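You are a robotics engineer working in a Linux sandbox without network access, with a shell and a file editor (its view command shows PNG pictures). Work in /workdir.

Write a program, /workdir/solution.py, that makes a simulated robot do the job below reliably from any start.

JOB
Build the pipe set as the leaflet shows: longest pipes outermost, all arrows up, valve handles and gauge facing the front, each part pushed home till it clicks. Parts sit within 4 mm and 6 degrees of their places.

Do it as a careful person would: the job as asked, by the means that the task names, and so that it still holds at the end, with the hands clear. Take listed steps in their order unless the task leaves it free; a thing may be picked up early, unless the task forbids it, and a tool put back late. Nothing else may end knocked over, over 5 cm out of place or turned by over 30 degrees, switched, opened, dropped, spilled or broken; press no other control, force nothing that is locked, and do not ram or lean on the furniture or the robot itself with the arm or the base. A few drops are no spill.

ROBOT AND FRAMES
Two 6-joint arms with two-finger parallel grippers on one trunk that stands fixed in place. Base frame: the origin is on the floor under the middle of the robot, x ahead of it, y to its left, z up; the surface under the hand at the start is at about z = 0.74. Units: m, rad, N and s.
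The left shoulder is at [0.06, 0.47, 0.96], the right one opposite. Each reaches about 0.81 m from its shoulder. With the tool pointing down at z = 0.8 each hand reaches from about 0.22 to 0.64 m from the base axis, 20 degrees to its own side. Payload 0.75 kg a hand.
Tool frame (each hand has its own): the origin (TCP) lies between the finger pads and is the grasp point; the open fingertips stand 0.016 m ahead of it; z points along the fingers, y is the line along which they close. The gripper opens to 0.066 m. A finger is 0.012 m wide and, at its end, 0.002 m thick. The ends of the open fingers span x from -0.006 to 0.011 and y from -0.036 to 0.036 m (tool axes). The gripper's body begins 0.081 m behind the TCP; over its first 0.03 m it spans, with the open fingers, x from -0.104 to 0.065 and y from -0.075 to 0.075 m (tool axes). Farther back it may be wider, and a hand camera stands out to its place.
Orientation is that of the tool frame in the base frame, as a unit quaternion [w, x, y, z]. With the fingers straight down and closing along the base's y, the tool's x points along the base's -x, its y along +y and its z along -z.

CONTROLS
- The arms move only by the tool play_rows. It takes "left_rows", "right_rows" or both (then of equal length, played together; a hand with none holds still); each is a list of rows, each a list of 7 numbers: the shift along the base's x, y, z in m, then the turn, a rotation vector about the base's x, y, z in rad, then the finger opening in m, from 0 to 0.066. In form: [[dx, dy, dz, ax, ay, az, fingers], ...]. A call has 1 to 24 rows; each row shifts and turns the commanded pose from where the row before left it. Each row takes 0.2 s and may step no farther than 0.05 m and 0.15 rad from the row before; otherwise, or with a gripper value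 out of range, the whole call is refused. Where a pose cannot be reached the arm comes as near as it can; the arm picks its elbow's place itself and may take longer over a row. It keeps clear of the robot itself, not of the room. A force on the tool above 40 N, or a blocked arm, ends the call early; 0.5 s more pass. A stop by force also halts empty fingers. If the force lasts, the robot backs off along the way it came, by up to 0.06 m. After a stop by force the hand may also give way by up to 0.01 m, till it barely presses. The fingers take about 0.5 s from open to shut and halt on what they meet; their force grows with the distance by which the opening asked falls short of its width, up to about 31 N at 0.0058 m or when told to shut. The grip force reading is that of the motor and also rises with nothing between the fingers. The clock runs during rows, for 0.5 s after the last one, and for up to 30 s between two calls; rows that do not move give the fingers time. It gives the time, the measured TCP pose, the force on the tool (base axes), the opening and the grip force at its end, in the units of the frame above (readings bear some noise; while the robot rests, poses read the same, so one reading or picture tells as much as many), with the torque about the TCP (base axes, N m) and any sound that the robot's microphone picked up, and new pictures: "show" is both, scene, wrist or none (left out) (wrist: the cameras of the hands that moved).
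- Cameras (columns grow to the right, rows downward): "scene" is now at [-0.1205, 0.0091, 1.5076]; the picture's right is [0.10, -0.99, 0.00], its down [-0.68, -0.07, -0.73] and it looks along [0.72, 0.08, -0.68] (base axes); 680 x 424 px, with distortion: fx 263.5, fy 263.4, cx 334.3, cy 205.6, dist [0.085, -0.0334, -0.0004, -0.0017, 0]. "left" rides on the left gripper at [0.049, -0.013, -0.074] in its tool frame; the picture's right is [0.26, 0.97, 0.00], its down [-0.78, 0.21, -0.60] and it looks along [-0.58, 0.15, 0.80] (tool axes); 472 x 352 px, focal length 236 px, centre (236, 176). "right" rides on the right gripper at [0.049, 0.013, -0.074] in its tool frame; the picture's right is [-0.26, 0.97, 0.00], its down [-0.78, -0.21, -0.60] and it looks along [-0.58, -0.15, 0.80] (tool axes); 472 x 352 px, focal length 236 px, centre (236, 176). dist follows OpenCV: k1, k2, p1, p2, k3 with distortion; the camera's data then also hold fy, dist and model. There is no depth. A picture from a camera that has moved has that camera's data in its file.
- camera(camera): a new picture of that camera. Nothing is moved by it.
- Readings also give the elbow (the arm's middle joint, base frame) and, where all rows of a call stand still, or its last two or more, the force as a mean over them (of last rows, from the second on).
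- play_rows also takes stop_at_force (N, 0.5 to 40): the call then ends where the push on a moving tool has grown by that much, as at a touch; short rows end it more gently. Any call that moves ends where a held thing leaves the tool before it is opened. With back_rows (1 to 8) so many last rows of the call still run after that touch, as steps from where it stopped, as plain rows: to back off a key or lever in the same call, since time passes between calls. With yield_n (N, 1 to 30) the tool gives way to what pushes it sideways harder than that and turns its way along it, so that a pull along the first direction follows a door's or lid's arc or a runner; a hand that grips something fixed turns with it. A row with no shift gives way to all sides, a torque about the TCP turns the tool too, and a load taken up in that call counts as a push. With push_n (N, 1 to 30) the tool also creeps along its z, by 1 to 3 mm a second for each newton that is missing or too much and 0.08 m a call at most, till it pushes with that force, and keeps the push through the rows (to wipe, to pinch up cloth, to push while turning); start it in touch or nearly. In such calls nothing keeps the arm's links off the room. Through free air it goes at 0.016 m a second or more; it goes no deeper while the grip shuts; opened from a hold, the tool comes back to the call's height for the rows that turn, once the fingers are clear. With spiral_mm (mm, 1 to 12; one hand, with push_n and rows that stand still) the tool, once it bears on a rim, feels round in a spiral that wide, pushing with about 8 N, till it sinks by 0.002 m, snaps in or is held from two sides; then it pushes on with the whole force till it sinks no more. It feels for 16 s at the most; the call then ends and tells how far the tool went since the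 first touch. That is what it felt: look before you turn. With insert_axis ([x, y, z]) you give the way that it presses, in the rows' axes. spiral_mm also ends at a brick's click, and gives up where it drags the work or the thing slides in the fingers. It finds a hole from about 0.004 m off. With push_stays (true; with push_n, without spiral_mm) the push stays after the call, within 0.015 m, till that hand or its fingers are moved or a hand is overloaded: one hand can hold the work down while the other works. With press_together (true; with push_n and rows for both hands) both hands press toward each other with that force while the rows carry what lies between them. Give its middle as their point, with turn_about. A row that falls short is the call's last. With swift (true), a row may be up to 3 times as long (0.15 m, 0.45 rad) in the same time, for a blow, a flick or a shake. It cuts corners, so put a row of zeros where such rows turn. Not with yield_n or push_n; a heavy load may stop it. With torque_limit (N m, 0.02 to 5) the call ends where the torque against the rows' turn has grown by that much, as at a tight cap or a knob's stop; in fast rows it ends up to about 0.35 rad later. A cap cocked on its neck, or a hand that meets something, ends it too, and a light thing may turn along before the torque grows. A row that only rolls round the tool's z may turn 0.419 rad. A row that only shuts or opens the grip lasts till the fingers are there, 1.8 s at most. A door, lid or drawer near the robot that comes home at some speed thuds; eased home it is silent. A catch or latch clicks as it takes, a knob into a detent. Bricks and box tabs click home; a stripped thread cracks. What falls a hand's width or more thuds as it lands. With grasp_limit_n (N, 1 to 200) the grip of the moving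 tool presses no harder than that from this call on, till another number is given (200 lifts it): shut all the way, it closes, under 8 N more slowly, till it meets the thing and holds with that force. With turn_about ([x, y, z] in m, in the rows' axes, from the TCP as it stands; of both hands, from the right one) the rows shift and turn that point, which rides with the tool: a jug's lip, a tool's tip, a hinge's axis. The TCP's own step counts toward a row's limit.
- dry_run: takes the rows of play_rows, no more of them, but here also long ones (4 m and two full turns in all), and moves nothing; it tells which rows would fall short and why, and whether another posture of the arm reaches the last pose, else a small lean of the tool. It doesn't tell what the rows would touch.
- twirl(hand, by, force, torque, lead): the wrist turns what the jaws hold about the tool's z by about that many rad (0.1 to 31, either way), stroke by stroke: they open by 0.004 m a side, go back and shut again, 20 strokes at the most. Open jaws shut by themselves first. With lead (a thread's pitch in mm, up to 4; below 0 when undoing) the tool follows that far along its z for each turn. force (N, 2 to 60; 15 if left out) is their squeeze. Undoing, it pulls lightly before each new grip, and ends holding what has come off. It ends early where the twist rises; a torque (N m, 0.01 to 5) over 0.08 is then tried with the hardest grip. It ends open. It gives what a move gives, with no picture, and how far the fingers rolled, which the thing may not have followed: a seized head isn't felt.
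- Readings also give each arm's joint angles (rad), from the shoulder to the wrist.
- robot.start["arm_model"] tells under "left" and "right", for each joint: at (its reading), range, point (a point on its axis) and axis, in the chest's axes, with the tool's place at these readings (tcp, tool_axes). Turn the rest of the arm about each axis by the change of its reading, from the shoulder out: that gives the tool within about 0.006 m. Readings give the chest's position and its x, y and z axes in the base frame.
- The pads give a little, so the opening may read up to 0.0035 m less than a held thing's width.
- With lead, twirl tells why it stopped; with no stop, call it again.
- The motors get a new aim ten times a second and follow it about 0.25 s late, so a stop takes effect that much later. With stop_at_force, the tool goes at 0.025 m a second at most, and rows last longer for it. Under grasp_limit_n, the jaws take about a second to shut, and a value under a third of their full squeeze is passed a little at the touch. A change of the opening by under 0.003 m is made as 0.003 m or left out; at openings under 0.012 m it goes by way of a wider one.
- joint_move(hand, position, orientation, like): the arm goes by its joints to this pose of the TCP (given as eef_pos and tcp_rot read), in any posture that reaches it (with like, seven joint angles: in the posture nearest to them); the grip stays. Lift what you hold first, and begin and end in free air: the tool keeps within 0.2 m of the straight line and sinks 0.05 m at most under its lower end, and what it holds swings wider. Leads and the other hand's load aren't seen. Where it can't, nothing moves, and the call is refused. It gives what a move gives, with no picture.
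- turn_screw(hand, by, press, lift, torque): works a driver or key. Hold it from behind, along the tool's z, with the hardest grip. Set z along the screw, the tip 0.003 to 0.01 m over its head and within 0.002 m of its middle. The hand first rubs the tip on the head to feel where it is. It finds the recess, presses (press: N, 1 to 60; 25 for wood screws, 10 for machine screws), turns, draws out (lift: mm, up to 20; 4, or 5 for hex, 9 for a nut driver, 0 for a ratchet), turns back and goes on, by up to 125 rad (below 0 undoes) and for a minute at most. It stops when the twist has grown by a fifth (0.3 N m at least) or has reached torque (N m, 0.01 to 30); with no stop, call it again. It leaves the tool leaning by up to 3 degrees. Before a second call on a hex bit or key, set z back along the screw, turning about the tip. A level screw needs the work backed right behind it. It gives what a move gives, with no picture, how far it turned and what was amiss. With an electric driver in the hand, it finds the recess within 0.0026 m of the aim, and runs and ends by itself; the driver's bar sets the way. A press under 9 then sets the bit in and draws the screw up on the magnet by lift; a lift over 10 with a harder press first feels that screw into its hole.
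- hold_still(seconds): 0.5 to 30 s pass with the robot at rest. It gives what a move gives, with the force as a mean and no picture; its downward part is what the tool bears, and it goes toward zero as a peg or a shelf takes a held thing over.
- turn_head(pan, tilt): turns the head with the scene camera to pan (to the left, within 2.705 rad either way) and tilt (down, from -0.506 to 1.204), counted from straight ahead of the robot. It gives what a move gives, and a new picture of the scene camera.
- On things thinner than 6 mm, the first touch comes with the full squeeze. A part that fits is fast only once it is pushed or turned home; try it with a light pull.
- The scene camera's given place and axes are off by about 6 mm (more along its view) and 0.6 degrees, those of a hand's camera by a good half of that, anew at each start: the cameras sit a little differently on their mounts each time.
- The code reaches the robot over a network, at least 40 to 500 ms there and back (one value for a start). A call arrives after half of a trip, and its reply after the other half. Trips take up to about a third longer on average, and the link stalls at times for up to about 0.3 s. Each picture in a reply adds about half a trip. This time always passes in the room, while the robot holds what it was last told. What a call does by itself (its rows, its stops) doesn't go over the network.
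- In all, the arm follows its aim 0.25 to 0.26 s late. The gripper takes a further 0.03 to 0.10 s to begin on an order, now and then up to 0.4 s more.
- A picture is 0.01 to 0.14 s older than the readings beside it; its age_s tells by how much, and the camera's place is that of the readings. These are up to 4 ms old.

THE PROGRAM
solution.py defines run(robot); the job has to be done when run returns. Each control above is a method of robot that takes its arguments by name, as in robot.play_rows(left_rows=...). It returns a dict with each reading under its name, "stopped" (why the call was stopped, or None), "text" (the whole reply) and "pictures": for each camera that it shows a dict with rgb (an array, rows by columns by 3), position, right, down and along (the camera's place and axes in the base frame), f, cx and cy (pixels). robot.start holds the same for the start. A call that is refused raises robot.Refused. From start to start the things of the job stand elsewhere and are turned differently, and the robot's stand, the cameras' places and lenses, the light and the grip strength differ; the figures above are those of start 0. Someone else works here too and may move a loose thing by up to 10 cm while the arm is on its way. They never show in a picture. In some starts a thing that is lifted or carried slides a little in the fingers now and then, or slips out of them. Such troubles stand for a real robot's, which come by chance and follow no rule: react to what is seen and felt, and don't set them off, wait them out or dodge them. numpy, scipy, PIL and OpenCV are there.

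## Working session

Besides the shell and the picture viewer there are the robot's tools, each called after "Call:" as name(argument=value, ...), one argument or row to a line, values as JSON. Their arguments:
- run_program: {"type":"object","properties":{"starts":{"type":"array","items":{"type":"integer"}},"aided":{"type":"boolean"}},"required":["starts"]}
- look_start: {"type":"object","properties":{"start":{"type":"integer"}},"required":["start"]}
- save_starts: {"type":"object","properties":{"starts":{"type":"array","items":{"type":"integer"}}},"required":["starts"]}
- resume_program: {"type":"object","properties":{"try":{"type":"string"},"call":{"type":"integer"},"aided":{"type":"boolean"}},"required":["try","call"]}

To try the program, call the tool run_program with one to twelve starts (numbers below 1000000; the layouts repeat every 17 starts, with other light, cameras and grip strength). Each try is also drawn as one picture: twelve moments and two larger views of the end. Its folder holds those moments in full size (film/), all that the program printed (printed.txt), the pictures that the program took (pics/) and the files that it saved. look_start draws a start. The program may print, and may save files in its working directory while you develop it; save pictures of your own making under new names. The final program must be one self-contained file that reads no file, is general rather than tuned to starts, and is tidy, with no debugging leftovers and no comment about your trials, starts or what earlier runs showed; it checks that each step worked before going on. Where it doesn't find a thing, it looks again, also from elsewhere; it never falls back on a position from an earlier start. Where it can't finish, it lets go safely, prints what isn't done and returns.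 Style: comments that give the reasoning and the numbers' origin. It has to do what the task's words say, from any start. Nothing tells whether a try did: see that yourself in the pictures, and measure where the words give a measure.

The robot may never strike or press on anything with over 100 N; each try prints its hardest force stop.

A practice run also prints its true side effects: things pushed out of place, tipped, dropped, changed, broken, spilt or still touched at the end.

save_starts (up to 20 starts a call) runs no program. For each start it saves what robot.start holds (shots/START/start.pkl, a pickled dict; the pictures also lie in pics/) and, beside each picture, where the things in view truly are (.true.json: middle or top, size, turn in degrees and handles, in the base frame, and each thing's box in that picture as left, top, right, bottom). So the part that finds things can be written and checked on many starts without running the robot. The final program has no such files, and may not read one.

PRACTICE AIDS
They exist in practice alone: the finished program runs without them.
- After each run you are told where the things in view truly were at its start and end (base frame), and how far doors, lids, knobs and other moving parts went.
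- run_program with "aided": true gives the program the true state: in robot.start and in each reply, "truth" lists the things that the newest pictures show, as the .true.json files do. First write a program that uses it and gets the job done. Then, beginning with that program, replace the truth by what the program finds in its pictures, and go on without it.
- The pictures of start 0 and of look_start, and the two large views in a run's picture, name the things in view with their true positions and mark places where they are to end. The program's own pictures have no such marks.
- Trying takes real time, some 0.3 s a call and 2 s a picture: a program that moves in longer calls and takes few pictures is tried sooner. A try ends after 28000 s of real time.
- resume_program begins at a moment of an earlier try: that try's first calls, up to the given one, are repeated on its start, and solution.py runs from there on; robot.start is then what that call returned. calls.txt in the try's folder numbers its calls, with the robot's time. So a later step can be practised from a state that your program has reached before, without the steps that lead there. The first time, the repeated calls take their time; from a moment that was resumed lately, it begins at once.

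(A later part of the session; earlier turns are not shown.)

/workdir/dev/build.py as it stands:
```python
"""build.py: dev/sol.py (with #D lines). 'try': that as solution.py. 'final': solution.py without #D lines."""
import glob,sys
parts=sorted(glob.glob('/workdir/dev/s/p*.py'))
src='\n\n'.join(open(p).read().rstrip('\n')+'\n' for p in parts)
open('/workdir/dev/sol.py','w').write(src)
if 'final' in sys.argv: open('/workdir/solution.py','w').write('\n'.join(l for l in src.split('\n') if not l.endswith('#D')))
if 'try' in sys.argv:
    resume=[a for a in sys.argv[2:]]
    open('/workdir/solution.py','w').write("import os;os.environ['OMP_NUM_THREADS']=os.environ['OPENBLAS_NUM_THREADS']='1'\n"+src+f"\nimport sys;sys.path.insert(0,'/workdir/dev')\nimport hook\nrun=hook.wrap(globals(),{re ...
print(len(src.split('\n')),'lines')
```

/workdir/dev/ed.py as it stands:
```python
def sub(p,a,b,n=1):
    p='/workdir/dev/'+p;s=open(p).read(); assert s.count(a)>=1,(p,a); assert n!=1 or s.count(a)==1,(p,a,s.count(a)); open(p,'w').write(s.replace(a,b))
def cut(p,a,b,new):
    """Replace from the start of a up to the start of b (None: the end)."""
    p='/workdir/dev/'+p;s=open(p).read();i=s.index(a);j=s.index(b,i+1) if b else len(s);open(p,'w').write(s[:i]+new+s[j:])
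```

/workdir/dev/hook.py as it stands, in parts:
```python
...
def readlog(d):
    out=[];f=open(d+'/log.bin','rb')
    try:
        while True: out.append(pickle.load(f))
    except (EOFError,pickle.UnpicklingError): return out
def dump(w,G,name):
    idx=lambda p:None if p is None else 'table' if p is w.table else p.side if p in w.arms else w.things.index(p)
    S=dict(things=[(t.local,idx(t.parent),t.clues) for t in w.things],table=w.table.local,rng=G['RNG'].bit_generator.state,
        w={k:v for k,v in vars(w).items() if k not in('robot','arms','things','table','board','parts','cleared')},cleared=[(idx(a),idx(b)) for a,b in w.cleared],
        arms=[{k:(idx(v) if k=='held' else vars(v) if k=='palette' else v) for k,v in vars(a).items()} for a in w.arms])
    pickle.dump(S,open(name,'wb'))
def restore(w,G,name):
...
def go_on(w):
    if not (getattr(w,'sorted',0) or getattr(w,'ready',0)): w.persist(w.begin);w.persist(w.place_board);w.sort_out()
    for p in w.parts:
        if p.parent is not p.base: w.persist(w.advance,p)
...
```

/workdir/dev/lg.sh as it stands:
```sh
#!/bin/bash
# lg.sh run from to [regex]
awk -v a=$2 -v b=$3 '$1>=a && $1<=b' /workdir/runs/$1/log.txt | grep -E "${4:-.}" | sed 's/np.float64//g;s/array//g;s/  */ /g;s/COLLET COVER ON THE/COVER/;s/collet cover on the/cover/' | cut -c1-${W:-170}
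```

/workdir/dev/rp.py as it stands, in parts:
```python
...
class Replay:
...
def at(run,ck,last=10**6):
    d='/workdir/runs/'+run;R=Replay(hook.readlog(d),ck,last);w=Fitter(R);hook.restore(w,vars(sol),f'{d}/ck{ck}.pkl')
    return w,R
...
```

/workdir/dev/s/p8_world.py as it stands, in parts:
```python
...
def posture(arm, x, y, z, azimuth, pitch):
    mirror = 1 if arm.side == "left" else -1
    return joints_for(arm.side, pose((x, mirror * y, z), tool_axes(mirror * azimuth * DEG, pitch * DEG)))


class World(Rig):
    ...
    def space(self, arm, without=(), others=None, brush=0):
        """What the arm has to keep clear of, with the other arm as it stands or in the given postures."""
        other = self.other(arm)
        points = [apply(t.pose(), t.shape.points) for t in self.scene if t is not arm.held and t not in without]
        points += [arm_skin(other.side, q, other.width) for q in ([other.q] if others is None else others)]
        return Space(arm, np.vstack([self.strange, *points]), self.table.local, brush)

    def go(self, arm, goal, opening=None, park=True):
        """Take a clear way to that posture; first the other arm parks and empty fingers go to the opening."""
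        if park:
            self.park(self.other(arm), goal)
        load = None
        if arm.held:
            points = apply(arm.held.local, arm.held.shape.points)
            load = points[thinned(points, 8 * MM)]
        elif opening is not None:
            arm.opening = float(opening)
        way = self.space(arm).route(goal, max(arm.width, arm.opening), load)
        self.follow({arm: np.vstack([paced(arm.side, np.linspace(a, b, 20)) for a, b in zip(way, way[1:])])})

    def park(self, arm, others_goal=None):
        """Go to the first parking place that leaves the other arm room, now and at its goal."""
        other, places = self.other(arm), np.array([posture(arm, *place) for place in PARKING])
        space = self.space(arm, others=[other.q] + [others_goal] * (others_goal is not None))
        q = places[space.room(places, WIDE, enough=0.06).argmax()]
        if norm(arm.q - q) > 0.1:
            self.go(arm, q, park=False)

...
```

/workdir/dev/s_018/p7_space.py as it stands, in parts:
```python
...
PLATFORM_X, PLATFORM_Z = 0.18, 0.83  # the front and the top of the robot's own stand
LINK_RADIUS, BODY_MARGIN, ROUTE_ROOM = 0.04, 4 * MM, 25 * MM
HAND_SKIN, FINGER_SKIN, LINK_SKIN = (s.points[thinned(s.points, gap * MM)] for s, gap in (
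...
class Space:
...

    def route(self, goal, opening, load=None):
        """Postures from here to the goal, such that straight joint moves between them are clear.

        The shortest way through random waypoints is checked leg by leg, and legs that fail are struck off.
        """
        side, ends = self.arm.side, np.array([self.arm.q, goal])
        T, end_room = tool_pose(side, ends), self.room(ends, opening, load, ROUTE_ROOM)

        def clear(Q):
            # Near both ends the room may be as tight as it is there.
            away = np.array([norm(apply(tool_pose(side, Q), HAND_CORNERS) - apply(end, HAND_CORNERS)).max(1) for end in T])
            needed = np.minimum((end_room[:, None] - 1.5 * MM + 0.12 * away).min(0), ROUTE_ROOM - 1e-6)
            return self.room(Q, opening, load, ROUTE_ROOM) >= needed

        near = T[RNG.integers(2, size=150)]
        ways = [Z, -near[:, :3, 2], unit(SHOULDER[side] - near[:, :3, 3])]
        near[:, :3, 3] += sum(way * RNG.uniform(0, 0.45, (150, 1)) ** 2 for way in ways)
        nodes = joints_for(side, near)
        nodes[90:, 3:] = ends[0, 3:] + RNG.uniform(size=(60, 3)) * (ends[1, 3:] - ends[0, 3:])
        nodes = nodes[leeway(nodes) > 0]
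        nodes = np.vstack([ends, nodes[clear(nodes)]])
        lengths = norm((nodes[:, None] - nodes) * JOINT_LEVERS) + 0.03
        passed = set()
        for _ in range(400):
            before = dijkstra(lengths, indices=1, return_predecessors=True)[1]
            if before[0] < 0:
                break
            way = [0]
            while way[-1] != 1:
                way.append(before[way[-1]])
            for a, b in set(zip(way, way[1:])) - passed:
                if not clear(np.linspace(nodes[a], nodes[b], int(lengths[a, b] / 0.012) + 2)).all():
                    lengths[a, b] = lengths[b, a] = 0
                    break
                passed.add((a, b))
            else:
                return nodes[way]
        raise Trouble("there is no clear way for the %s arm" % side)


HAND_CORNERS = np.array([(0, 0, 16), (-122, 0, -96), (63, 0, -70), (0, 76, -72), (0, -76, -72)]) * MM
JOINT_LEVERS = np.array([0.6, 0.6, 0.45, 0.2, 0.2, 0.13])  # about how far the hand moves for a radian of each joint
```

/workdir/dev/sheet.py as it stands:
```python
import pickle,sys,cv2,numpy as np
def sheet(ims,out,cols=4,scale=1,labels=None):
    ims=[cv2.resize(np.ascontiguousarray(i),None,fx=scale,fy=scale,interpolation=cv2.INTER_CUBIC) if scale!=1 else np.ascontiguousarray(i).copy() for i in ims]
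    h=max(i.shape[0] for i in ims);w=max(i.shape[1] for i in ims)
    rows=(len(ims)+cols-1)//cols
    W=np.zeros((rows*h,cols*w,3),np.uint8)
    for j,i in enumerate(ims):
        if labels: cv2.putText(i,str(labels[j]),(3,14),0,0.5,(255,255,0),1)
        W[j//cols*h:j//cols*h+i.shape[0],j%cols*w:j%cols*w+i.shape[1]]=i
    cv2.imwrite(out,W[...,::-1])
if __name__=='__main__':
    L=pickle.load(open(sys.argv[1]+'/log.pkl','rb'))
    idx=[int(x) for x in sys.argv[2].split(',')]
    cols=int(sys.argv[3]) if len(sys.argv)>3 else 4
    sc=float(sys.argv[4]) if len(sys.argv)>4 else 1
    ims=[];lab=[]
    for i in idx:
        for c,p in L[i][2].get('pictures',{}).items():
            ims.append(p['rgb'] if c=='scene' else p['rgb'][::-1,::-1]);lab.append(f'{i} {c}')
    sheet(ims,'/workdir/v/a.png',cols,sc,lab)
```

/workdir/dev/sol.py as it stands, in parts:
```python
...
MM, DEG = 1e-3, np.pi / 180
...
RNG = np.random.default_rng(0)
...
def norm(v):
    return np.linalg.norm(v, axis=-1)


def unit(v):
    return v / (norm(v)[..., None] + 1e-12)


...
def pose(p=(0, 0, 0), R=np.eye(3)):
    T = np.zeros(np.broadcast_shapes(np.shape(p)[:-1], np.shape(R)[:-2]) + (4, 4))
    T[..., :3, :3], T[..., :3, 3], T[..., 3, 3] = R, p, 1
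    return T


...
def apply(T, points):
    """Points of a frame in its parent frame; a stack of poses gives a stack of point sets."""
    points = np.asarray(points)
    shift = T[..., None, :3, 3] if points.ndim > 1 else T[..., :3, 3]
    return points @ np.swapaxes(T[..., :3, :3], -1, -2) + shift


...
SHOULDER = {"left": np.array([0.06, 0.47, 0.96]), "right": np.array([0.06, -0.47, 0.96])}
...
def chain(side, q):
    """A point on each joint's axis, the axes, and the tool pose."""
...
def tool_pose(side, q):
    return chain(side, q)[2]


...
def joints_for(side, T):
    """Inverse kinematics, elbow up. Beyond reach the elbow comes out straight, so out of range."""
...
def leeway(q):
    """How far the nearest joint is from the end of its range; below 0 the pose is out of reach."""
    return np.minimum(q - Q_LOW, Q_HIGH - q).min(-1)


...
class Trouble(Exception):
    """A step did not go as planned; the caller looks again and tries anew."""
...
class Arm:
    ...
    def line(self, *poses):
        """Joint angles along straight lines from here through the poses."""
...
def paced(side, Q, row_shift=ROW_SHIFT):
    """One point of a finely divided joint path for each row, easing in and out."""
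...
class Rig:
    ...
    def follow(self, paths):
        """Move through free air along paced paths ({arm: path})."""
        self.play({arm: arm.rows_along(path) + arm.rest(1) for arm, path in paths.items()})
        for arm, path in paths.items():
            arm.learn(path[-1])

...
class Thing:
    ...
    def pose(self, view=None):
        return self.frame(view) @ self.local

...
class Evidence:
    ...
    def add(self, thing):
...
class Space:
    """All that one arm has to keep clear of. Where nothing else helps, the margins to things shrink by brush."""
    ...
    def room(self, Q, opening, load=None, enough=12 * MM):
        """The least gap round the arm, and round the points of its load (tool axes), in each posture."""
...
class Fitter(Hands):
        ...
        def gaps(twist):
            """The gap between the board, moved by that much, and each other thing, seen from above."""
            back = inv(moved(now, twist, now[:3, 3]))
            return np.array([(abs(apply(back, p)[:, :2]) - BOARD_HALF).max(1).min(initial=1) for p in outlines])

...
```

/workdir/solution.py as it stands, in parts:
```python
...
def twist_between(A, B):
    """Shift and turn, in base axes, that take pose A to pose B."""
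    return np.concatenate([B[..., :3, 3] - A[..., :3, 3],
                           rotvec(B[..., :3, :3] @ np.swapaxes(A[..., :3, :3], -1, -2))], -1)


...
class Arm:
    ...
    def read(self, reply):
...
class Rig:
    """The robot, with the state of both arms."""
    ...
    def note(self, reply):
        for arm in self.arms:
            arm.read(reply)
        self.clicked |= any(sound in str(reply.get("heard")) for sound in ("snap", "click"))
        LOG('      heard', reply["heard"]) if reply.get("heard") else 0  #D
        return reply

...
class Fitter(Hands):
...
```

```bash
cd /workdir; for s in 19 20 25 26 27 29 32; do echo == $s; grep -B3 "TROUBLE there is no" runs/019_start$s/log.txt | sed 's/np.float64//g;s/array//g;s/  */ /g;s/COLLET COVER ON THE/COVER/' | grep -E "[A-Z]{3}" | cut -c1-130 | head -12; done
```

```text
== 19
 26 88s TROUBLE there is no clear way for the left arm
== 20
 110 296s TROUBLE there is no clear way for the left arm
 644 1695s TROUBLE there is no clear way for the left arm
== 25
 136 359s TROUBLE there is no clear way for the left arm
 191 510s LONG PLASTIC PIPE seat left 2.26 pitch 50 at [-1.5 -1.9 74.2] q [-1. 1.1 0.7 0.6 0.6 -0.8]
 191 510s TROUBLE there is no clear way for the left arm
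 373 928s TROUBLE there is no clear way for the right arm
 594 1478s TROUBLE there is no clear way for the left arm
== 26
 140 412s LONG PLASTIC PIPE seat left 2.62 pitch 63 at [ 0.1 0.3 62.2] q [-0.7 1.1 0.8 -1.1 0.5 1.3]
 140 412s TROUBLE there is no clear way for the left arm
== 27
 169 471s TROUBLE there is no clear way for the left arm
== 29
 547 1329s GAUGE pick right 1.08 pitch 15 at [ 0. -0.5 70. ] q [-0.1 0.2 2.2 0.4 0.7 -1.7]
 547 1329s TROUBLE there is no clear way for the right arm
 547 1329s TROUBLE there is no clear way for the right arm
== 32
 197 510s TROUBLE there is no clear way for the left arm
 210 557s COVER BLUE TAPED COPPER PIPE pick left 4.01 pitch 30 at [ 2.7 2.2 14.1] q [-0.6 0.9 1.2 -0.3 0.5 0.4]
 210 557s TROUBLE there is no clear way for the left arm
 210 557s TROUBLE there is no clear way for the left arm
 210 557s TROUBLE there is no clear way for the left arm
 220 593s TROUBLE there is no clear way for the left arm
 242 659s COVER BLUE TAPED COPPER PIPE seat left 1.44 pitch 27 at [-1.7 -3.7 14.7] q [-1. 0.9 0.9 0.3 0.9 -0.8]
 242 659s TROUBLE there is no clear way for the left arm
 242 659s TROUBLE there is no clear way for the left arm
 242 659s TROUBLE there is no clear way for the left arm
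```

```bash
cd /workdir/dev && cat > t24.py <<'E'
"""Collect the routes that failed."""
from rp import *
import glob,re,traceback
cases=[]
for s in (19,20,25,26,27,29,32):
    run=f'019_start{s}';d='/workdir/runs/'+run
    cks=sorted(int(re.findall(r'ck(\d+)',f)[0]) for f in glob.glob(d+'/ck*.pkl'))
    ns=sorted({int(l.split()[0]) for l in open(d+'/log.txt') if 'TROUBLE there is no' in l})
    for n in ns:
        ck=max(c for c in cks if c<n) if n>26 else 25
        w,R=at(run,ck,n);r0=sol.Space.route
        def route(sp,goal,opening,load=None):
            try: return r0(sp,goal,opening,load)
            except Trouble:
                er=sp.room(np.array([sp.arm.q,goal]),opening,load,.025)
                print(s,n,R.n,[f.name for f in traceback.extract_stack()[-5:-1]],sp.arm.side,'room',er*1000,'q',sp.arm.q,goal,load is not None,flush=True)
                cases.append((s,n,sp.arm.side,sp.arm.q,sp.tree.data,sp.table,goal,opening,load));raise Done
        sol.Space.route=route
        try: hook.go_on(w);
        except (Done,Trouble): pass
        sol.Space.route=r0
pickle.dump(cases,open('cache/routes.pkl','wb'))
E
OMP_NUM_THREADS=1 timeout 570 python3 t24.py 2>&1 | cut -c1-260
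```

```text
20 110 110 ['advance', 'inspect', 'look_at', 'go'] left room [14.786 19.431] q [-0.882  0.737  1.114  0.136  0.739 -0.206] [ 0.323  0.881  1.16  -0.269  1.798  2.072] False
20 644 644 ['advance', 'inspect', 'look_at', 'go'] left room [11.646 12.262] q [-0.829  0.667  0.929 -0.062  0.982  0.159] [-0.486  0.601  1.716 -0.168  1.146 -0.276] False
25 136 136 ['advance', 'inspect', 'look_at', 'go'] left room [12.439 25.   ] q [-0.924  0.747  1.099  0.165  0.791 -0.32 ] [ 0.412  0.627  1.672 -0.57   1.406  2.306] False
25 191 191 ['persist', 'advance', 'seat', 'go'] left room [13.322 14.227] q [ 0.2    0.374  2.016 -0.972  1.032  2.213] [-1.024  0.979  0.73   0.434  0.642 -0.553] True
25 373 373 ['advance', 'inspect', 'look_at', 'go'] right room [17.792 18.44 ] q [ 0.911  0.716  0.939 -0.029  0.933  0.049] [-0.282  0.423  2.186  1.084  0.831 -2.372] False
25 594 594 ['advance', 'inspect', 'look_at', 'go'] left room [15.963 25.   ] q [-0.637  0.422  1.285 -0.452  1.019  0.921] [ 0.259  0.771  1.503 -0.413  1.754  2.53 ] False
DIVERGED at 140 play_rows ['left_rows'] play_rows ['left_rows', 'show']
27 169 169 ['advance', 'inspect', 'look_at', 'go'] left room [ 7.278 15.47 ] q [-0.646  0.752  1.676 -1.034  0.985  2.287] [-1.281  0.679  1.703  0.9    0.863 -1.594] False
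29 547 547 ['persist', 'advance', 'pick', 'go'] right room [11.187 10.442] q [-0.66   0.284  2.561  1.373  1.178 -2.555] [-0.09   0.084  2.183  0.354  0.831 -1.668] False
32 197 197 ['advance', 'inspect', 'look_at', 'go'] left room [20.674 16.179] q [-0.289  0.804  1.616 -1.568  0.834  1.522] [-0.709  1.045  0.807  0.155  1.013 -0.612] False
32 220 220 ['advance', 'inspect', 'look_at', 'go'] left room [19.293 15.15 ] q [-0.253  0.818  1.569 -1.416  0.995  2.197] [-0.696  1.078  0.712  0.105  1.155 -0.667] False
32 242 233 ['persist', 'advance', 'pick', 'go'] left room [19.229  6.9  ] q [-0.665  1.04   0.813  0.047  0.953 -0.169] [-0.605  0.793  1.332 -0.277  0.527  0.472] False
```

```bash
cd /workdir/dev && cat > t25.py <<'E'
from ds import *
import time,types
np.set_printoptions(precision=1)
for s,n,side,q,pts,table,goal,opening,load in pickle.load(open('cache/routes.pkl','rb')):
    sp=Space(types.SimpleNamespace(side=side,q=q),pts,table,0);out=[]
    t=time.process_time()
    for k in range(6):
        try:
            way=sp.route(goal,opening,load);Q=np.vstack([np.linspace(a,b,30) for a,b in zip(way,way[1:])]);r=sp.room(Q,opening,load,.025)
            out.append(f'{len(way)}:{r.min()*1000:.0f}/{np.median(r)*1000:.0f}')
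        except Trouble: out.append('--')
    print(s,n,out,round((time.process_time()-t)/6,1))
    if len(sys.argv)>1:
      for e in (q,goal):
        T=tool_pose(side,e);print('   ',T[:3,3]*1000,T[:3,2],*[ (sp.room(joints_for(side,pose(np.outer([0,.02,.04,.08,.12],w))@T),opening,load,.025)*1000).round() for w in (Z,-T[:3,2],unit(SHOULDER[side]-T[:3,3]))])
E
OMP_NUM_THREADS=1 python3 t25.py 1
```

```text
20 110 ['--', '--', '--', '--', '--', '--'] 3.6
    [480.5 -11.9 890.3] [ 0.4 -0.3 -0.8] [15. 25. 25. 25. 25.] [15. 25. 25. 25. 25.] [15. 25. 25. 25. 25.]
    [467.1 551.9 821.8] [-0.5 -0.4 -0.7] [19. 20. 20. 20. 19.] [19. 17. 12.  1. -4.] [19. 19. 23. 25. 25.]
20 644 ['4:12/25', '4:12/25', '4:12/25', '4:12/25', '4:12/25', '4:12/25'] 2.7
    [484.6  -8.1 982.5] [ 0.3 -0.4 -0.8] [12. 13. 25. 25. 25.] [12. 20. 25. 25. 25.] [12. 18. 20. 25. 25.]
    [380.  266.3 782.2] [-0.3  0.  -0.9] [12. 25. 25. 25. 25.] [12. 25. 25. 25. 25.] [12. 20. 25. 25. 25.]
25 136 ['--', '--', '--', '--', '--', '--'] 4.2
    [460.8 -21.5 885.2] [ 0.4 -0.3 -0.9] [12. 25. 25. 25. 25.] [12. 25. 25. 25. 25.] [12. 25. 25. 25. 25.]
    [435.1 517.6 822.6] [-0.2 -0.7 -0.7] [25. 25. 25. 25. 25.] [25. 25. 25. 20. 16.] [25. 25. 25. 25. 25.]
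25 191 ['--', '--', '5:13/25', '--', '--', '5:13/25'] 10.4
    [450.6 404.8 857.4] [ 0.1 -0.7 -0.7] [13. 25. 25. 25. 25.] [13. 25. 25. 25. 25.] [13. 18. 22.  5. 25.]
    [ 479.  -121.5  906.9] [ 0.6 -0.5 -0.6] [14. 25. 25. 25. 25.] [14. 25. 25. 25. 25.] [14. 16. 25. 25. 25.]
25 373 ['--', '--', '--', '--', '--', '--'] 3.1
    [459.6  37.7 951.7] [ 0.3  0.4 -0.9] [18. 25. 25. 25. 25.] [18. 25. 25. 25. 25.] [18. 25. 25. 25. 25.]
    [ 421.7 -439.   799.3] [ 0.2  0.6 -0.8] [18. 15. 19. 23. 23.] [ 18.  12.  -1.  -8. -24.] [18. 22. 20. 17. 18.]
25 594 ['--', '4:16/25', '--', '--', '4:16/25', '--'] 4.2
    [ 464.3   78.6 1002.4] [ 0.1 -0.5 -0.8] [16. 25. 25. 25. 25.] [16. 25. 25. 25. 25.] [16. 25. 25. 25. 25.]
    [405.7 480.2 825.9] [-0.6 -0.6 -0.6] [25. 25. 25. 25. 25.] [25. 25. 25. 18. 13.] [25. 16. 14. 25. 25.]
27 169 ['--', '--', '--', '--', '4:7/25', '4:7/25'] 1.9
    [335.7  83.1 772. ] [-0.4 -0.6 -0.7] [ 7. 25. 25. 25. 25.] [ 7. 23. 12. -0. 12.] [ 7. 17. 25. 25. 25.]
    [306.2  60.4 779.2] [ 0.6  0.1 -0.8] [15. 17. 17. 25. 25.] [15.  5. -4. 23. 25.] [15.  8. -2. -7.  5.]
29 547 ['4:10/25', '--', '5:10/25', '4:10/25', '5:10/25', '5:10/25'] 3.2
    [ 342.3 -460.1  860.6] [ 0.5  0.8 -0.4] [11. 11. 11. 11. 11.] [ 11.  13.  12. -15. -16.] [11. 25. 25. 25. 25.]
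    [ 393.  -448.5  869.2] [ 0.1  0.2 -1. ] [10. 24. 25. 25. 25.] [10. 25. 25. 25. 25.] [10.  9. 17. 25. 25.]
32 197 ['--', '--', '--', '--', '--', '--'] 3.9
    [539.4 173.1 798.8] [ 0.2 -0.8 -0.5] [21. 25. 25. 25. 25.] [21. 25. 23.  8. 19.] [21. 24. 21.  4. 17.]
    [557.5  77.8 785.4] [ 0.3 -0.1 -1. ] [16. 16. 17. 25. 25.] [16. 14. 10. 10. 25.] [ 16.   1. -17. -16. -17.]
32 220 ['5:15/25', '--', '5:15/25', '4:15/25', '5:15/25', '--'] 2.6
    [523.2 179.4 806. ] [ 0.1 -0.9 -0.5] [19. 25. 25. 25. 25.] [19. 25.  9. -4. 25.] [19. 24. 22. 25. 25.]
    [551.7  84.1 789.1] [ 0.2 -0.1 -1. ] [15. 15. 15. 16. 15.] [15. 13. 13. 23. 25.] [ 15.   1. -15. -16. -16.]
32 242 ['3:7/20', '3:7/24', '--', '3:7/20', '3:7/25', '3:7/25'] 0.4
    [570.5  79.1 788.2] [ 0.3 -0.2 -0.9] [19. 20. 21. 20. 20.] [19. 20. 16. 11. 25.] [ 19.  10.  -9. -15. -17.]
    [543.7 102.5 796.8] [ 0.3 -0.4 -0.9] [ 7.  7.  7. 13. 23.] [  7.  -2. -12. -10.   5.] [  7.  -9. -17. -14.  10.]
```

```bash
cd /workdir/dev && cat > /tmp/e4.py <<'E'
import sys;sys.path.insert(0,'/workdir/dev')
from ed import sub,cut
sub('s/p7_space.py','LINK_RADIUS, BODY_MARGIN, ROUTE_ROOM = 0.04, 4 * MM, 25 * MM','LINK_RADIUS, BODY_MARGIN = 0.04, 4 * MM')
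cut('s/p7_space.py','    def route(self','HAND_CORNERS = ','''    def route(self, goal, opening, load=None):
        """A paced path from here to the goal: the roomiest that is found, and the slower the tighter it is."""
        for room in np.array([25, 16, 10, 6, 3]) * MM:
            way = self.waypoints(goal, opening, load, room)
            if way is not None:
                return np.vstack([paced(self.arm.side, np.linspace(a, b, 20), 9 * MM + room) for a, b in zip(way, way[1:])])
        raise Trouble("there is no clear way for the %s arm" % self.arm.side)

    def waypoints(self, goal, opening, load, room):
        """Postures from here to the goal, such that straight joint moves between them keep that room.

        The shortest way through random postures is checked leg by leg, and legs that fail are struck off.
        """
        side, ends = self.arm.side, np.array([self.arm.q, goal])
        T, end_room = tool_pose(side, ends), self.room(ends, opening, load, room)

        def clear(Q):
            # Near both ends the room may be as tight as it is there.
            away = np.array([norm(apply(tool_pose(side, Q), HAND_CORNERS) - apply(end, HAND_CORNERS)).max(1) for end in T])
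            needed = np.minimum((end_room[:, None] - 1.5 * MM + 4 * room * away).min(0), room - 1e-6)
            return self.room(Q, opening, load, room) >= needed

        # From either end: up, back along the fingers, towards the shoulder and a little to any side.
        near = T[RNG.integers(2, size=200)]
        ways = [1.2 * Z, -near[:, :3, 2], unit(SHOULDER[side] - near[:, :3, 3]), 0.5 * RNG.normal(size=(200, 3))]
        near[:, :3, 3] += sum(way * RNG.uniform(0, 0.55, (200, 1)) ** 3 for way in ways)
        nodes = joints_for(side, near)
        nodes[120:, 3:] = ends[0, 3:] + RNG.uniform(size=(80, 3)) * (ends[1, 3:] - ends[0, 3:])
        nodes[170:, :3] = posture(self.arm, 0.33, 0.37, 1.08, 0, 0)[:3] + RNG.normal(0, (0.5, 0.25, 0.25), (30, 3))
        nodes = nodes[leeway(nodes) > 0]
        nodes = np.vstack([ends, nodes[clear(nodes)]])
        lengths = norm((nodes[:, None] - nodes) * JOINT_LEVERS)
        costs, passed = lengths + 0.03, set()
        for _ in range(150):
            before = dijkstra(costs, indices=1, return_predecessors=True)[1]
            if before[0] < 0:
                break
            way = [0]
            while way[-1] != 1:
                way.append(before[way[-1]])
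            for a, b in set(zip(way, way[1:])) - passed:
                Q = np.linspace(nodes[a], nodes[b], int(lengths[a, b] / 0.012) + 5)
                if not (clear(Q[2::5]).all() and clear(Q).all()):
                    # Other legs from these postures are likely to fail as well, so they are tried later.
                    costs[[a, b]] += 0.02
                    costs[a, b] = costs[b, a] = np.inf
                    break
                passed.add((a, b))
            else:
                return nodes[way]


''')
cut('s/p8_world.py','        way = self.space(arm).route','    def park(','''        self.follow({arm: self.space(arm).route(goal, max(arm.width, arm.opening), load)})

''')
sub('t25.py',"way=sp.route(goal,opening,load);Q=np.vstack([np.linspace(a,b,30) for a,b in zip(way,way[1:])]);","Q=way=sp.route(goal,opening,load);")
E
python3 /tmp/e4.py && python3 build.py && OMP_NUM_THREADS=1 python3 t25.py
```

```text
2380 lines
20 110 ['33:19/25', '35:17/23', '39:19/25', '42:15/25', '40:12/25', '40:17/25'] 1.6
20 644 ['25:12/25', '50:3/25', '29:12/25', '27:12/25', '26:12/25', '26:12/25'] 1.3
25 136 ['--', '--', '--', '--', '--', '--'] 3.2
25 191 ['53:7/25', '59:9/25', '36:14/25', '--', '41:14/25', '50:8/25'] 4.8
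25 373 ['42:12/25', '39:11/25', '34:17/25', '44:18/25', '39:11/25', '40:14/25'] 2.4
25 594 ['32:11/25', '29:18/25', '26:17/25', '28:17/25', '31:16/25', '27:18/25'] 1.4
27 169 ['36:15/25', '37:10/25', '40:15/25', '36:12/25', '35:14/25', '35:15/25'] 0.4
29 547 ['25:10/25', '22:10/23', '25:10/25', '22:10/25', '20:10/23', '22:10/25'] 1.1
32 197 ['41:14/25', '50:5/25', '--', '--', '40:8/16', '36:7/16'] 2.4
32 220 ['38:13/25', '52:8/25', '40:14/22', '37:9/25', '39:11/25', '39:13/25'] 1.9
32 242 ['12:7/17', '13:7/19', '13:7/17', '9:7/14', '10:7/11', '18:7/25'] 0.1
```

```bash
cd /workdir/dev && cat > t26.py <<'E'
from ds import *
import time,types
np.set_printoptions(precision=1)
ims=[]
for s,n,side,q,pts,table,goal,opening,load in pickle.load(open('cache/routes.pkl','rb')):
    if (s,n) not in ((25,136),(32,197)): continue
    sp=Space(types.SimpleNamespace(side=side,q=q),pts,table,0)
    Q=np.linspace(q,goal,20);print(s,n,sp.room(Q,opening,load,.025)*1000)
    far=Space(sp.arm,pts[:1]+9,table,0);print('  no things',far.room(Q,opening,load,.025)*1000)
    im=np.full((600,1100,3),255,np.uint8);P=pts[np.argsort(pts[:,2])]
    px=lambda p:(int(550-p[1]*650),int(620-p[0]*650))
    for p in P:
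        h=np.clip((p[2]-.74)/.4,0,1);cv2.circle(im,px(p),2,(int(255*h),int(200*(1-abs(2*h-1))),int(255*(1-h))),-1)
    for e in (q,goal):
        j,_,T=chain(side,e)
        for a,b in zip([j[1],j[2],j[3]],[j[2],j[3],T[:3,3]]): cv2.line(im,px(a),px(b),(0,0,0),2)
    ims.append(im)
sheet(ims,'/workdir/v/a.png',1,1)
E
OMP_NUM_THREADS=1 python3 t26.py
```

```text
25 136 [ 12.4   5.3  -4.9   8.3  25.   20.1  -7.8 -16.3 -13.4 -23.2 -26.1 -25.3 -20.9 -11.8  -4.7   4.7   3.3  16.5  25.   25. ]
  no things [25. 25. 25. 25. 25. 25. 25. 25. 25. 25. 25. 25. 25. 25. 25. 25. 25. 25. 25. 25.]
32 197 [ 20.7  16.2   8.    6.3   0.4  -9.5 -12.4  -8.1  -5.5   1.4   0.5  -5.7 -11.8 -13.6  -8.7  -3.6   2.    5.8  10.9  16.2]
  no things [25.  25.  25.  25.  25.  22.  17.9 14.2 10.7  7.8  5.6  4.1  3.5  3.9  5.4  8.1 12.  17.2 23.8 25. ]
```

View /workdir/v/a.png

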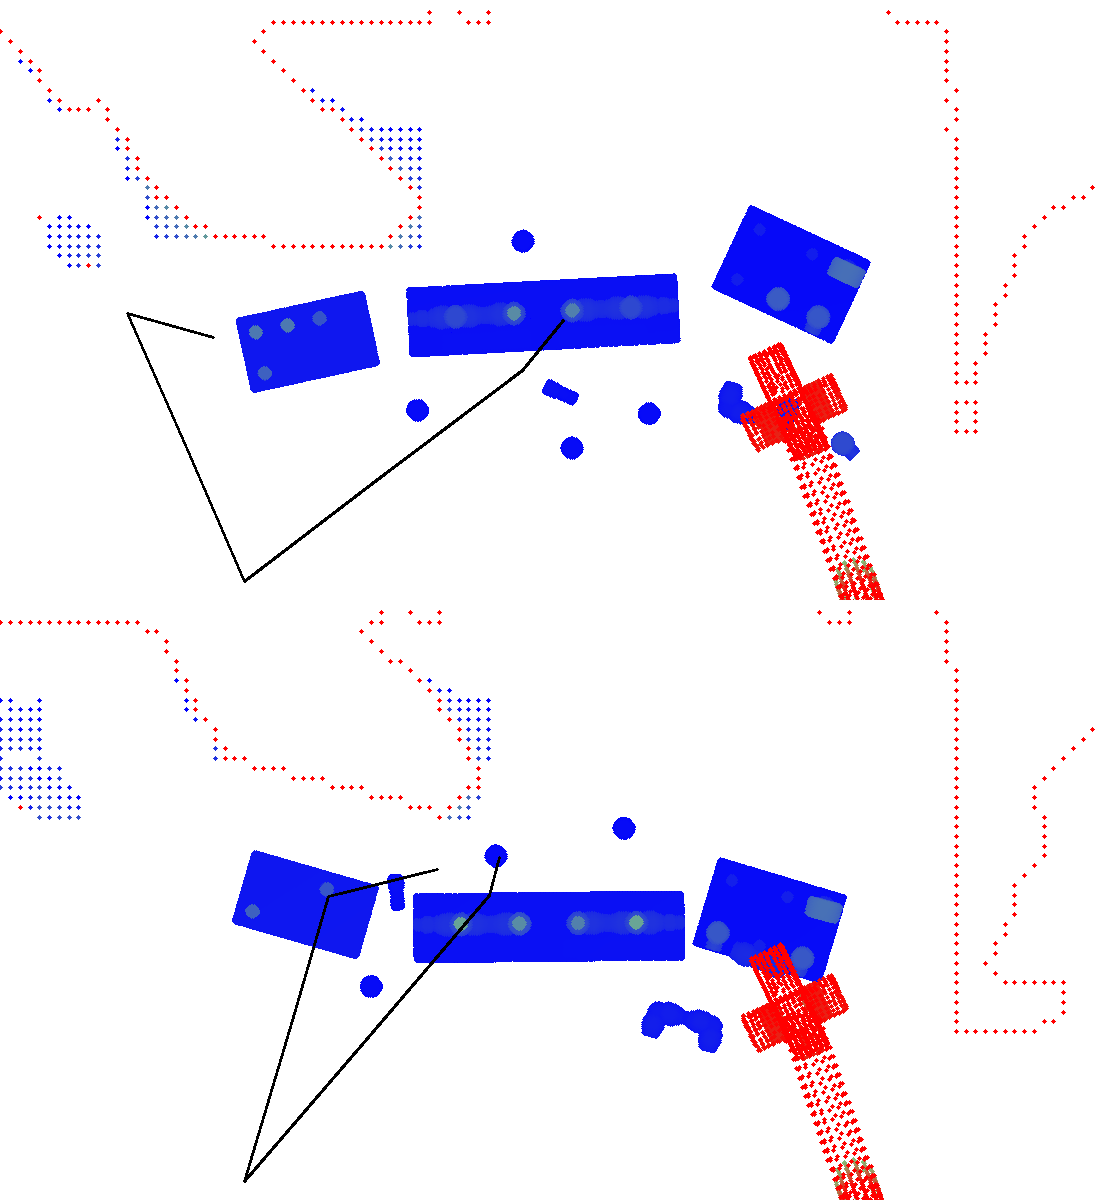

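```bash
cd /workdir/dev && cat > /tmp/e5.py <<'E'
import sys;sys.path.insert(0,'/workdir/dev')
from ed import sub,cut
sub('s/p7_space.py','''        def clear(Q):
            # Near both ends the room may be as tight as it is there.''','''        def spare(Q):
            """The room beyond what is needed. Near both ends it may be as tight as it is there."""''')
sub('s/p7_space.py','return self.room(Q, opening, load, room) >= needed','return self.room(Q, opening, load, room) - needed')
sub('s/p7_space.py','nodes[clear(nodes)]','nodes[spare(nodes) >= 0]')
sub('s/p7_space.py','lengths = norm((nodes[:, None] - nodes) * JOINT_LEVERS)\n','lengths = norm((nodes[:, None] - nodes) * JOINT_LEVERS) + 1e-9\n')
cut('s/p7_space.py','                if not (clear(Q[2::5])','                passed.add','''                gaps = spare(Q)
                if gaps.min() < 0:
                    # Other legs that pass near the worst posture are likely to fail as well, so they are tried later.
                    off = (nodes - Q[gaps.argmin()]) * JOINT_LEVERS
                    squares = (off ** 2).sum(1)[:, None]
                    ahead = (squares - off @ off.T) / lengths
                    nearest = np.clip(ahead, 0, lengths)
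                    costs += 0.2 * np.exp(-(squares - 2 * ahead * nearest + nearest ** 2) / 0.08 ** 2)
                    costs[a, b] = costs[b, a] = np.inf
                    break
''')
sub('s/p7_space.py','for _ in range(150):','for _ in range(80):')
E
python3 /tmp/e5.py && python3 build.py && OMP_NUM_THREADS=1 python3 t25.py
```

```text
2385 lines
20 110 ['34:19/25', '41:19/25', '40:19/25', '49:19/25', '40:17/25', '49:19/25'] 0.5
20 644 ['24:12/25', '23:12/25', '29:12/25', '27:12/25', '27:12/25', '23:12/25'] 0.1
25 136 ['40:15/25', '36:19/25', '32:16/25', '43:18/25', '39:15/25', '35:13/25'] 0.4
25 191 ['38:14/25', '37:14/25', '40:14/25', '34:14/25', '35:14/25', '33:14/25'] 0.9
25 373 ['37:18/25', '31:18/25', '29:18/25', '35:18/25', '41:18/25', '41:18/25'] 0.2
25 594 ['25:25/25', '28:25/25', '34:24/25', '35:25/25', '32:21/25', '29:24/25'] 0.2
27 169 ['39:15/25', '39:15/25', '38:15/25', '39:14/25', '36:9/25', '40:14/25'] 0.1
29 547 ['22:10/25', '25:10/25', '22:10/25', '22:10/25', '23:10/25', '22:10/25'] 0.2
32 197 ['53:16/25', '55:16/25', '41:16/25', '51:16/25', '43:16/25', '57:16/25'] 1.0
32 220 ['40:13/25', '47:15/25', '51:15/25', '46:15/25', '40:15/25', '54:15/25'] 1.4
32 242 ['43:7/25', '14:7/20', '13:7/23', '19:7/25', '17:7/25', '24:7/25'] 0.2
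```

```bash
cd /workdir && grep -n -E "TROUBLE|COVER ON THE LONG PLASTIC" runs/019_start23/log.txt | cut -c1-150 | sed 's/COLLET COVER ON THE/COVER/;s/collet cover on the/cover/' | head -24; W=200 dev/lg.sh 019_start23 300 372 'watch|miss|down|wigg|measure|refit|width|inspect' | head -40
```

```text
129: 158  431s TROUBLE the cover red taped copper pipe is not where it was
130: 164  449s TROUBLE a row fell short
202: 237  619s TROUBLE the cover blue taped copper pipe caught on the rim
270: 308  792s COVER LONG PLASTIC PIPE  pick right 2.62 pitch 45 at [-4.1  2.8 12.9] q [ 1.2  0.7  1.8 -0.9  1.1  2.5]
276: 318  807s COVER LONG PLASTIC PIPE  seat right 0.63 pitch 48 at [-2.5 -5.1 16.1] q [ 0.9  0.7  1.5 -1.1  0.9  2. ]
300: 334  842s TROUBLE the cover long plastic pipe caught on the rim
303: 342  861s COVER LONG PLASTIC PIPE  seat right 0.71 pitch 45 at [-2.  -4.4 15.9] q [ 0.9  0.7  1.5 -1.   0.9  1.9]
327: 358  898s TROUBLE the cover long plastic pipe caught on the rim
330: 366  917s COVER LONG PLASTIC PIPE  set_down right 0.62 pitch 45 at [ 2.6 -3.7 15.9] q [ 0.7  0.7  1.9  1.1  0.9 -2.4]
335: 378  944s COVER LONG PLASTIC PIPE  pick right 3.95 pitch 45 at [ 3.2 -3.8 12.9] q [ 0.7  0.7  1.8  1.1  0.9 -2.4]
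341: 387  961s COVER LONG PLASTIC PIPE  seat right 1.78 pitch 46 at [-1.4 -3.9 13. ] q [ 0.9  0.7  1.5 -1.   0.9  1.9]
367: 406 1008s TROUBLE the cover long plastic pipe caught on the rim
370: 414 1025s COVER LONG PLASTIC PIPE  seat right 1.05 pitch 46 at [-2.3 -4.8 13.9] q [ 0.9  0.7  1.5 -1.   0.9  1.9]
394: 430 1063s TROUBLE the cover long plastic pipe caught on the rim
397: 438 1083s COVER LONG PLASTIC PIPE  set_down right 1.6 pitch 47 at [ 3.1 -4.3 13.6] q [ 0.7  0.7  1.8  1.1  1.  -2.4]
402: 451 1115s COVER LONG PLASTIC PIPE  pick right 3.21 pitch 45 at [ 3.2 -3.8 12.9] q [ 0.7  0.7  1.8  1.1  0.9 -2.4]
408: 460 1132s COVER LONG PLASTIC PIPE  seat right 1.47 pitch 45 at [-1.4 -3.8 13. ] q [ 0.9  0.7  1.5 -1.   0.9  1.9]
434: 479 1179s TROUBLE the cover long plastic pipe caught on the rim
437: 487 1198s COVER LONG PLASTIC PIPE  seat right 3.71 pitch 45 at [-2.2 -4.5 13.8] q [ 0.9  0.7  1.5 -1.   0.9  1.9]
463: 506 1246s TROUBLE the cover long plastic pipe caught on the rim
466: 514 1264s COVER LONG PLASTIC PIPE  set_down right 1.18 pitch 45 at [ 3.  -4.3 14. ] q [ 0.7  0.7  1.8  1.1  1.  -2.3]
471: 526 1292s COVER LONG PLASTIC PIPE  pick right 3.97 pitch 45 at [ 3.2 -3.8 12.9] q [ 0.7  0.7  1.9  1.1  0.9 -2.4]
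477: 536 1311s COVER LONG PLASTIC PIPE  seat right 1.64 pitch 45 at [-1.3 -3.7 13. ] q [ 0.9  0.7  1.5 -1.   0.9  1.9]
500: 552 1348s TROUBLE the cover long plastic pipe caught on the rim
 301 769s measure (([ 0.4, -0.6, -0.3, 2.3, 0.7, -0. ]), 0.71) (([-0. , 0.3, 0.2, -0.3, 0. , 0. ]), 0.62) (([ 1.3, -0.8, -0.6, -0.2, 0.1, 0.6]), 0.64)
 308 792s inspect 2 [-0.6 0.9 0.3] [-0.1 -0. -0.1]
 310 795s refit [-0.1 0.1 0.5] [-0. -0. 0.] [37. 35. 35. 34. 34.] [65. 91.]
 316 804s width 27.9 29.0 32.4
 318 807s refit [ 2.3 -0.7 2.6] [-0. 2.7 0. ] [39. 37. 36. 36. -9. -5. 14.] [ 74. 110.]
 319 811s watch 0.9
 322 819s refit [-0.2 0.2 -0.8] [ 0.2 -2.6 -0.2] [ 34. -13. 27. 10. -4. 30. 29.] [ 71. 117.]
 322 819s measure (([ 0.2, 0. , -0.4, -0.1, 0.1, 0.1]), 0.6) (([ 0.2, 0. , 0.4, 0.2, 0.2, -0. ]), 0.62) (([-1. , -0.6, -0.2, -0.3, -0.1, 0.2]), 0.0)
 322 819s refit [-0. -0. -0.] [ 0. -0. -0.] [51. 22. 38. 44. 12. 42. 43.] [100. 153.]
 322 819s miss [ -4.2 4.1 115.6 3.1 -0.3 0.1]
 324 822s measure (([-0.2, 0. , 0.6, -0.2, -0.3, 0.2]), 0.6) (([ 0.1, 0. , 0.3, 0.1, -0. , -0. ]), 0.6) (([ 0.6, -0.4, 0.6, -0.1, -0. , 0.1]), 0.0)
 324 822s miss [ -3. 2.4 101.7 1.1 0.6 -0. ]
 326 825s measure (([-0. , 0. , -0.1, 0. , -0.1, -0. ]), 0.58) (([ 0. , -0. , 0.2, 0.1, -0. , -0. ]), 0.59) (([ 0., -0., -0., -0., -0., -0.]), 0.0)
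 326 825s miss [ -1.6 1.5 102.5 0.5 0. -0.2]
 328 828s measure (([-0. , 0. , 0.1, 0.1, -0. , -0.1]), 0.6) (([ 0. , 0. , 0.1, 0. , -0.1, -0. ]), 0.57) (([-0. , -0.1, -0.3, -0. , -0. , 0. ]), 0.0)
 328 828s miss [ -1.6 1.9 104.4 0.7 0.1 -0.1]
 330 830s measure (([ 0. , -0. , -0. , 0. , 0.1, -0. ]), 0.58) (([ 0. , 0. , 0.1, 0. , -0. , -0. ]), 0.59) (([ 0. , -0. , -0.1, -0. , -0. , 0. ]), 0.0)
 330 830s miss [ -1.8 1.8 103.4 0.4 0.4 0.1]
 331 833s down 86 [-3. 2.3 89.8 0.3 0.7 0.2] [0.6 2. 3. ]
 332 834s down 74 [-3.7 3.9 89. 1.6 0.8 -0.1] [-1.9 -0.3 12.1]
 333 840s wiggled [-1.3 4.1 87.7 0.1 0.2 -0.9] [-6.4 -8.6 3.1]
 334 842s down 74 [-1. 4.8 86.9 1.5 0.2 -0.3] [-0.7 2. 12.1]
 344 869s watch 0.71
 346 874s refit [-0.1 -0.1 1.1] [-0.3 0.9 0.3] [ 37. -13. 31. 31. -13. 27. 31.] [ 74. 116.]
 346 874s measure (([-0.1, -0. , 0.3, 0.2, -0.1, -0.2]), 0.63) (([ 0.2, -0. , 0.2, 0.2, -0.2, -0. ]), 0.72) (([ 1.9, -0.8, 0. , 0.2, -0.2, -0. ]), 0.36)
 346 874s refit [ 0. -0. 0.] [ 0. 0.1 -0. ] [ 54. -15. 48. 43. 4. 47. 45.] [101. 147.]
 346 874s miss [ -1.4 3. 112.7 -0.7 0.5 -0.1]
 348 878s measure (([ 0.3, -0. , -0.7, -0. , 0.4, 0. ]), 0.63) (([ 0. , -0.1, 0.3, -0.1, -0.1, -0. ]), 0.7) (([-0.5, 0.5, 1.4, -0. , -0. , -0.1]), 0.34)
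 348 878s miss [ -0.1 1.9 100.7 0.1 0.4 -0.3]
 350 880s measure (([ 0.1, 0. , -0.6, 0.2, -0.5, -0.2]), 0.61) (([ 0. , -0.1, 0.1, -0. , 0. , -0. ]), 0.65) (([-0.3, 0.3, 0.3, 0. , -0. , -0. ]), 0.31)
 350 880s miss [ -1.3 2.4 103.2 1. -0.1 -0. ]
 352 883s measure (([ 0.1, 0. , -0.2, 0. , -0.1, -0. ]), 0.61) (([ 0. , -0. , 0.1, -0. , -0.1, -0. ]), 0.67) (([-0.1, 0.1, -0. , 0. , -0. , -0. ]), 0.31)
 352 883s miss [ -2.2 1.2 102.1 0.3 0.1 -0. ]
 354 886s measure (([ 0.1, 0. , -0.2, -0.1, -0.1, 0.1]), 0.61) (([ 0. , -0. , 0.1, -0. , 0. , -0. ]), 0.66) (([ 0.1, 0. , 0.2, 0. , -0. , 0. ]), 0.31)
 354 886s miss [ -2.2 1.5 103.2 0.6 0.5 -0.2]
 355 888s down 86 [-3.4 2. 90.5 0.5 0.5 -0. ] [0. 1.3 2.6]
 356 890s down 74 [-1.6 4.5 87.6 1.7 0.2 0. ] [-0.4 3.5 12.6]
 357 896s wiggled [-1.3 4.3 88. 0.3 0.1 -0.9] [ -8.8 -11.9 0.9]
 358 898s down 74 [-1.5 4.8 87.4 1.4 0.2 -0.2] [-1.1 0.7 11.2]
 366 917s COVER LONG PLASTIC PIPE set_down right 0.62 pitch 45 at [ 2.6 -3.7 15.9] q [ 0.7 0.7 1.9 1.1 0.9 -2.4]
```

```bash
cd /workdir/dev && cat > t27.py <<'E'
"""t27.py run ck last: joint errors, bias and going at each call"""
from rp import *
np.set_printoptions(precision=1)
import importlib
run,ck,last=sys.argv[1],int(sys.argv[2]),int(sys.argv[3])
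src=open(f'/workdir/runs/{run}/solution.py').read().split("\nimport sys;sys.path")[0]
import types;old=types.ModuleType('old');sys.modules['old']=old;exec(src,vars(old))
d='/workdir/runs/'+run;R=Replay(hook.readlog(d),ck,last);w=old.Fitter(R);hook.restore(w,vars(old),f'{d}/ck{ck}.pkl')
ra=old.Arm.rows_along;note=old.Rig.note;want={}
def rows_along(a,path,loads=0):
    want[a]=np.array(path)[-1];return ra(a,path,loads)
old.Arm.rows_along=rows_along
def note1(w,r):
    note(w,r)
    for a,q in want.items():
        print(R.n,a.side[0],'err',(a.q-q)*1000,'mm',twist_between(tool_pose(a.side,q),a.T)[:3]*1000,'bias',a.bias*1000,'go',a.going.astype(int),'aim-read',(a.aim-a.reading)*1000,'F',a.force)
    want.clear();return r
old.Rig.note=note1
try: hook.go_on(w)
except Done: pass
E
OMP_NUM_THREADS=1 python3 t27.py 019_start23 318 358 | sed 's/  */ /g;s/\[ /[/g' | cut -c1-200
```

```text
319 r err [3. -2.8 -7.6 -13.8 -6.8 10.4] mm [2.1 3.9 5.6] bias [-0.1 -15.8 20. 4.5 -20. 7. ] go [-1 1 -1 -1 -1 -1] aim-read [-7.3 -22.3 13.8 8. -13.9 -6.4] F [-4.1 -3.7 2. ]
320 l err [200.2 -570.9 656. -106.5 271.1 -581.8] mm [-89.4 160. 86.1] bias [-3.1 -0.9 -3.8 -1.3 5.2 -1.1] go [-1 1 -1 -1 -1 1] aim-read [-207.5 558.8 -674.1 95.8 -270. 583. ] F [-9.2 4.8 -1.7]
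DIVERGED at 321 play_rows ['right_rows', 'left_rows', 'show'] play_rows ['left_rows']
```

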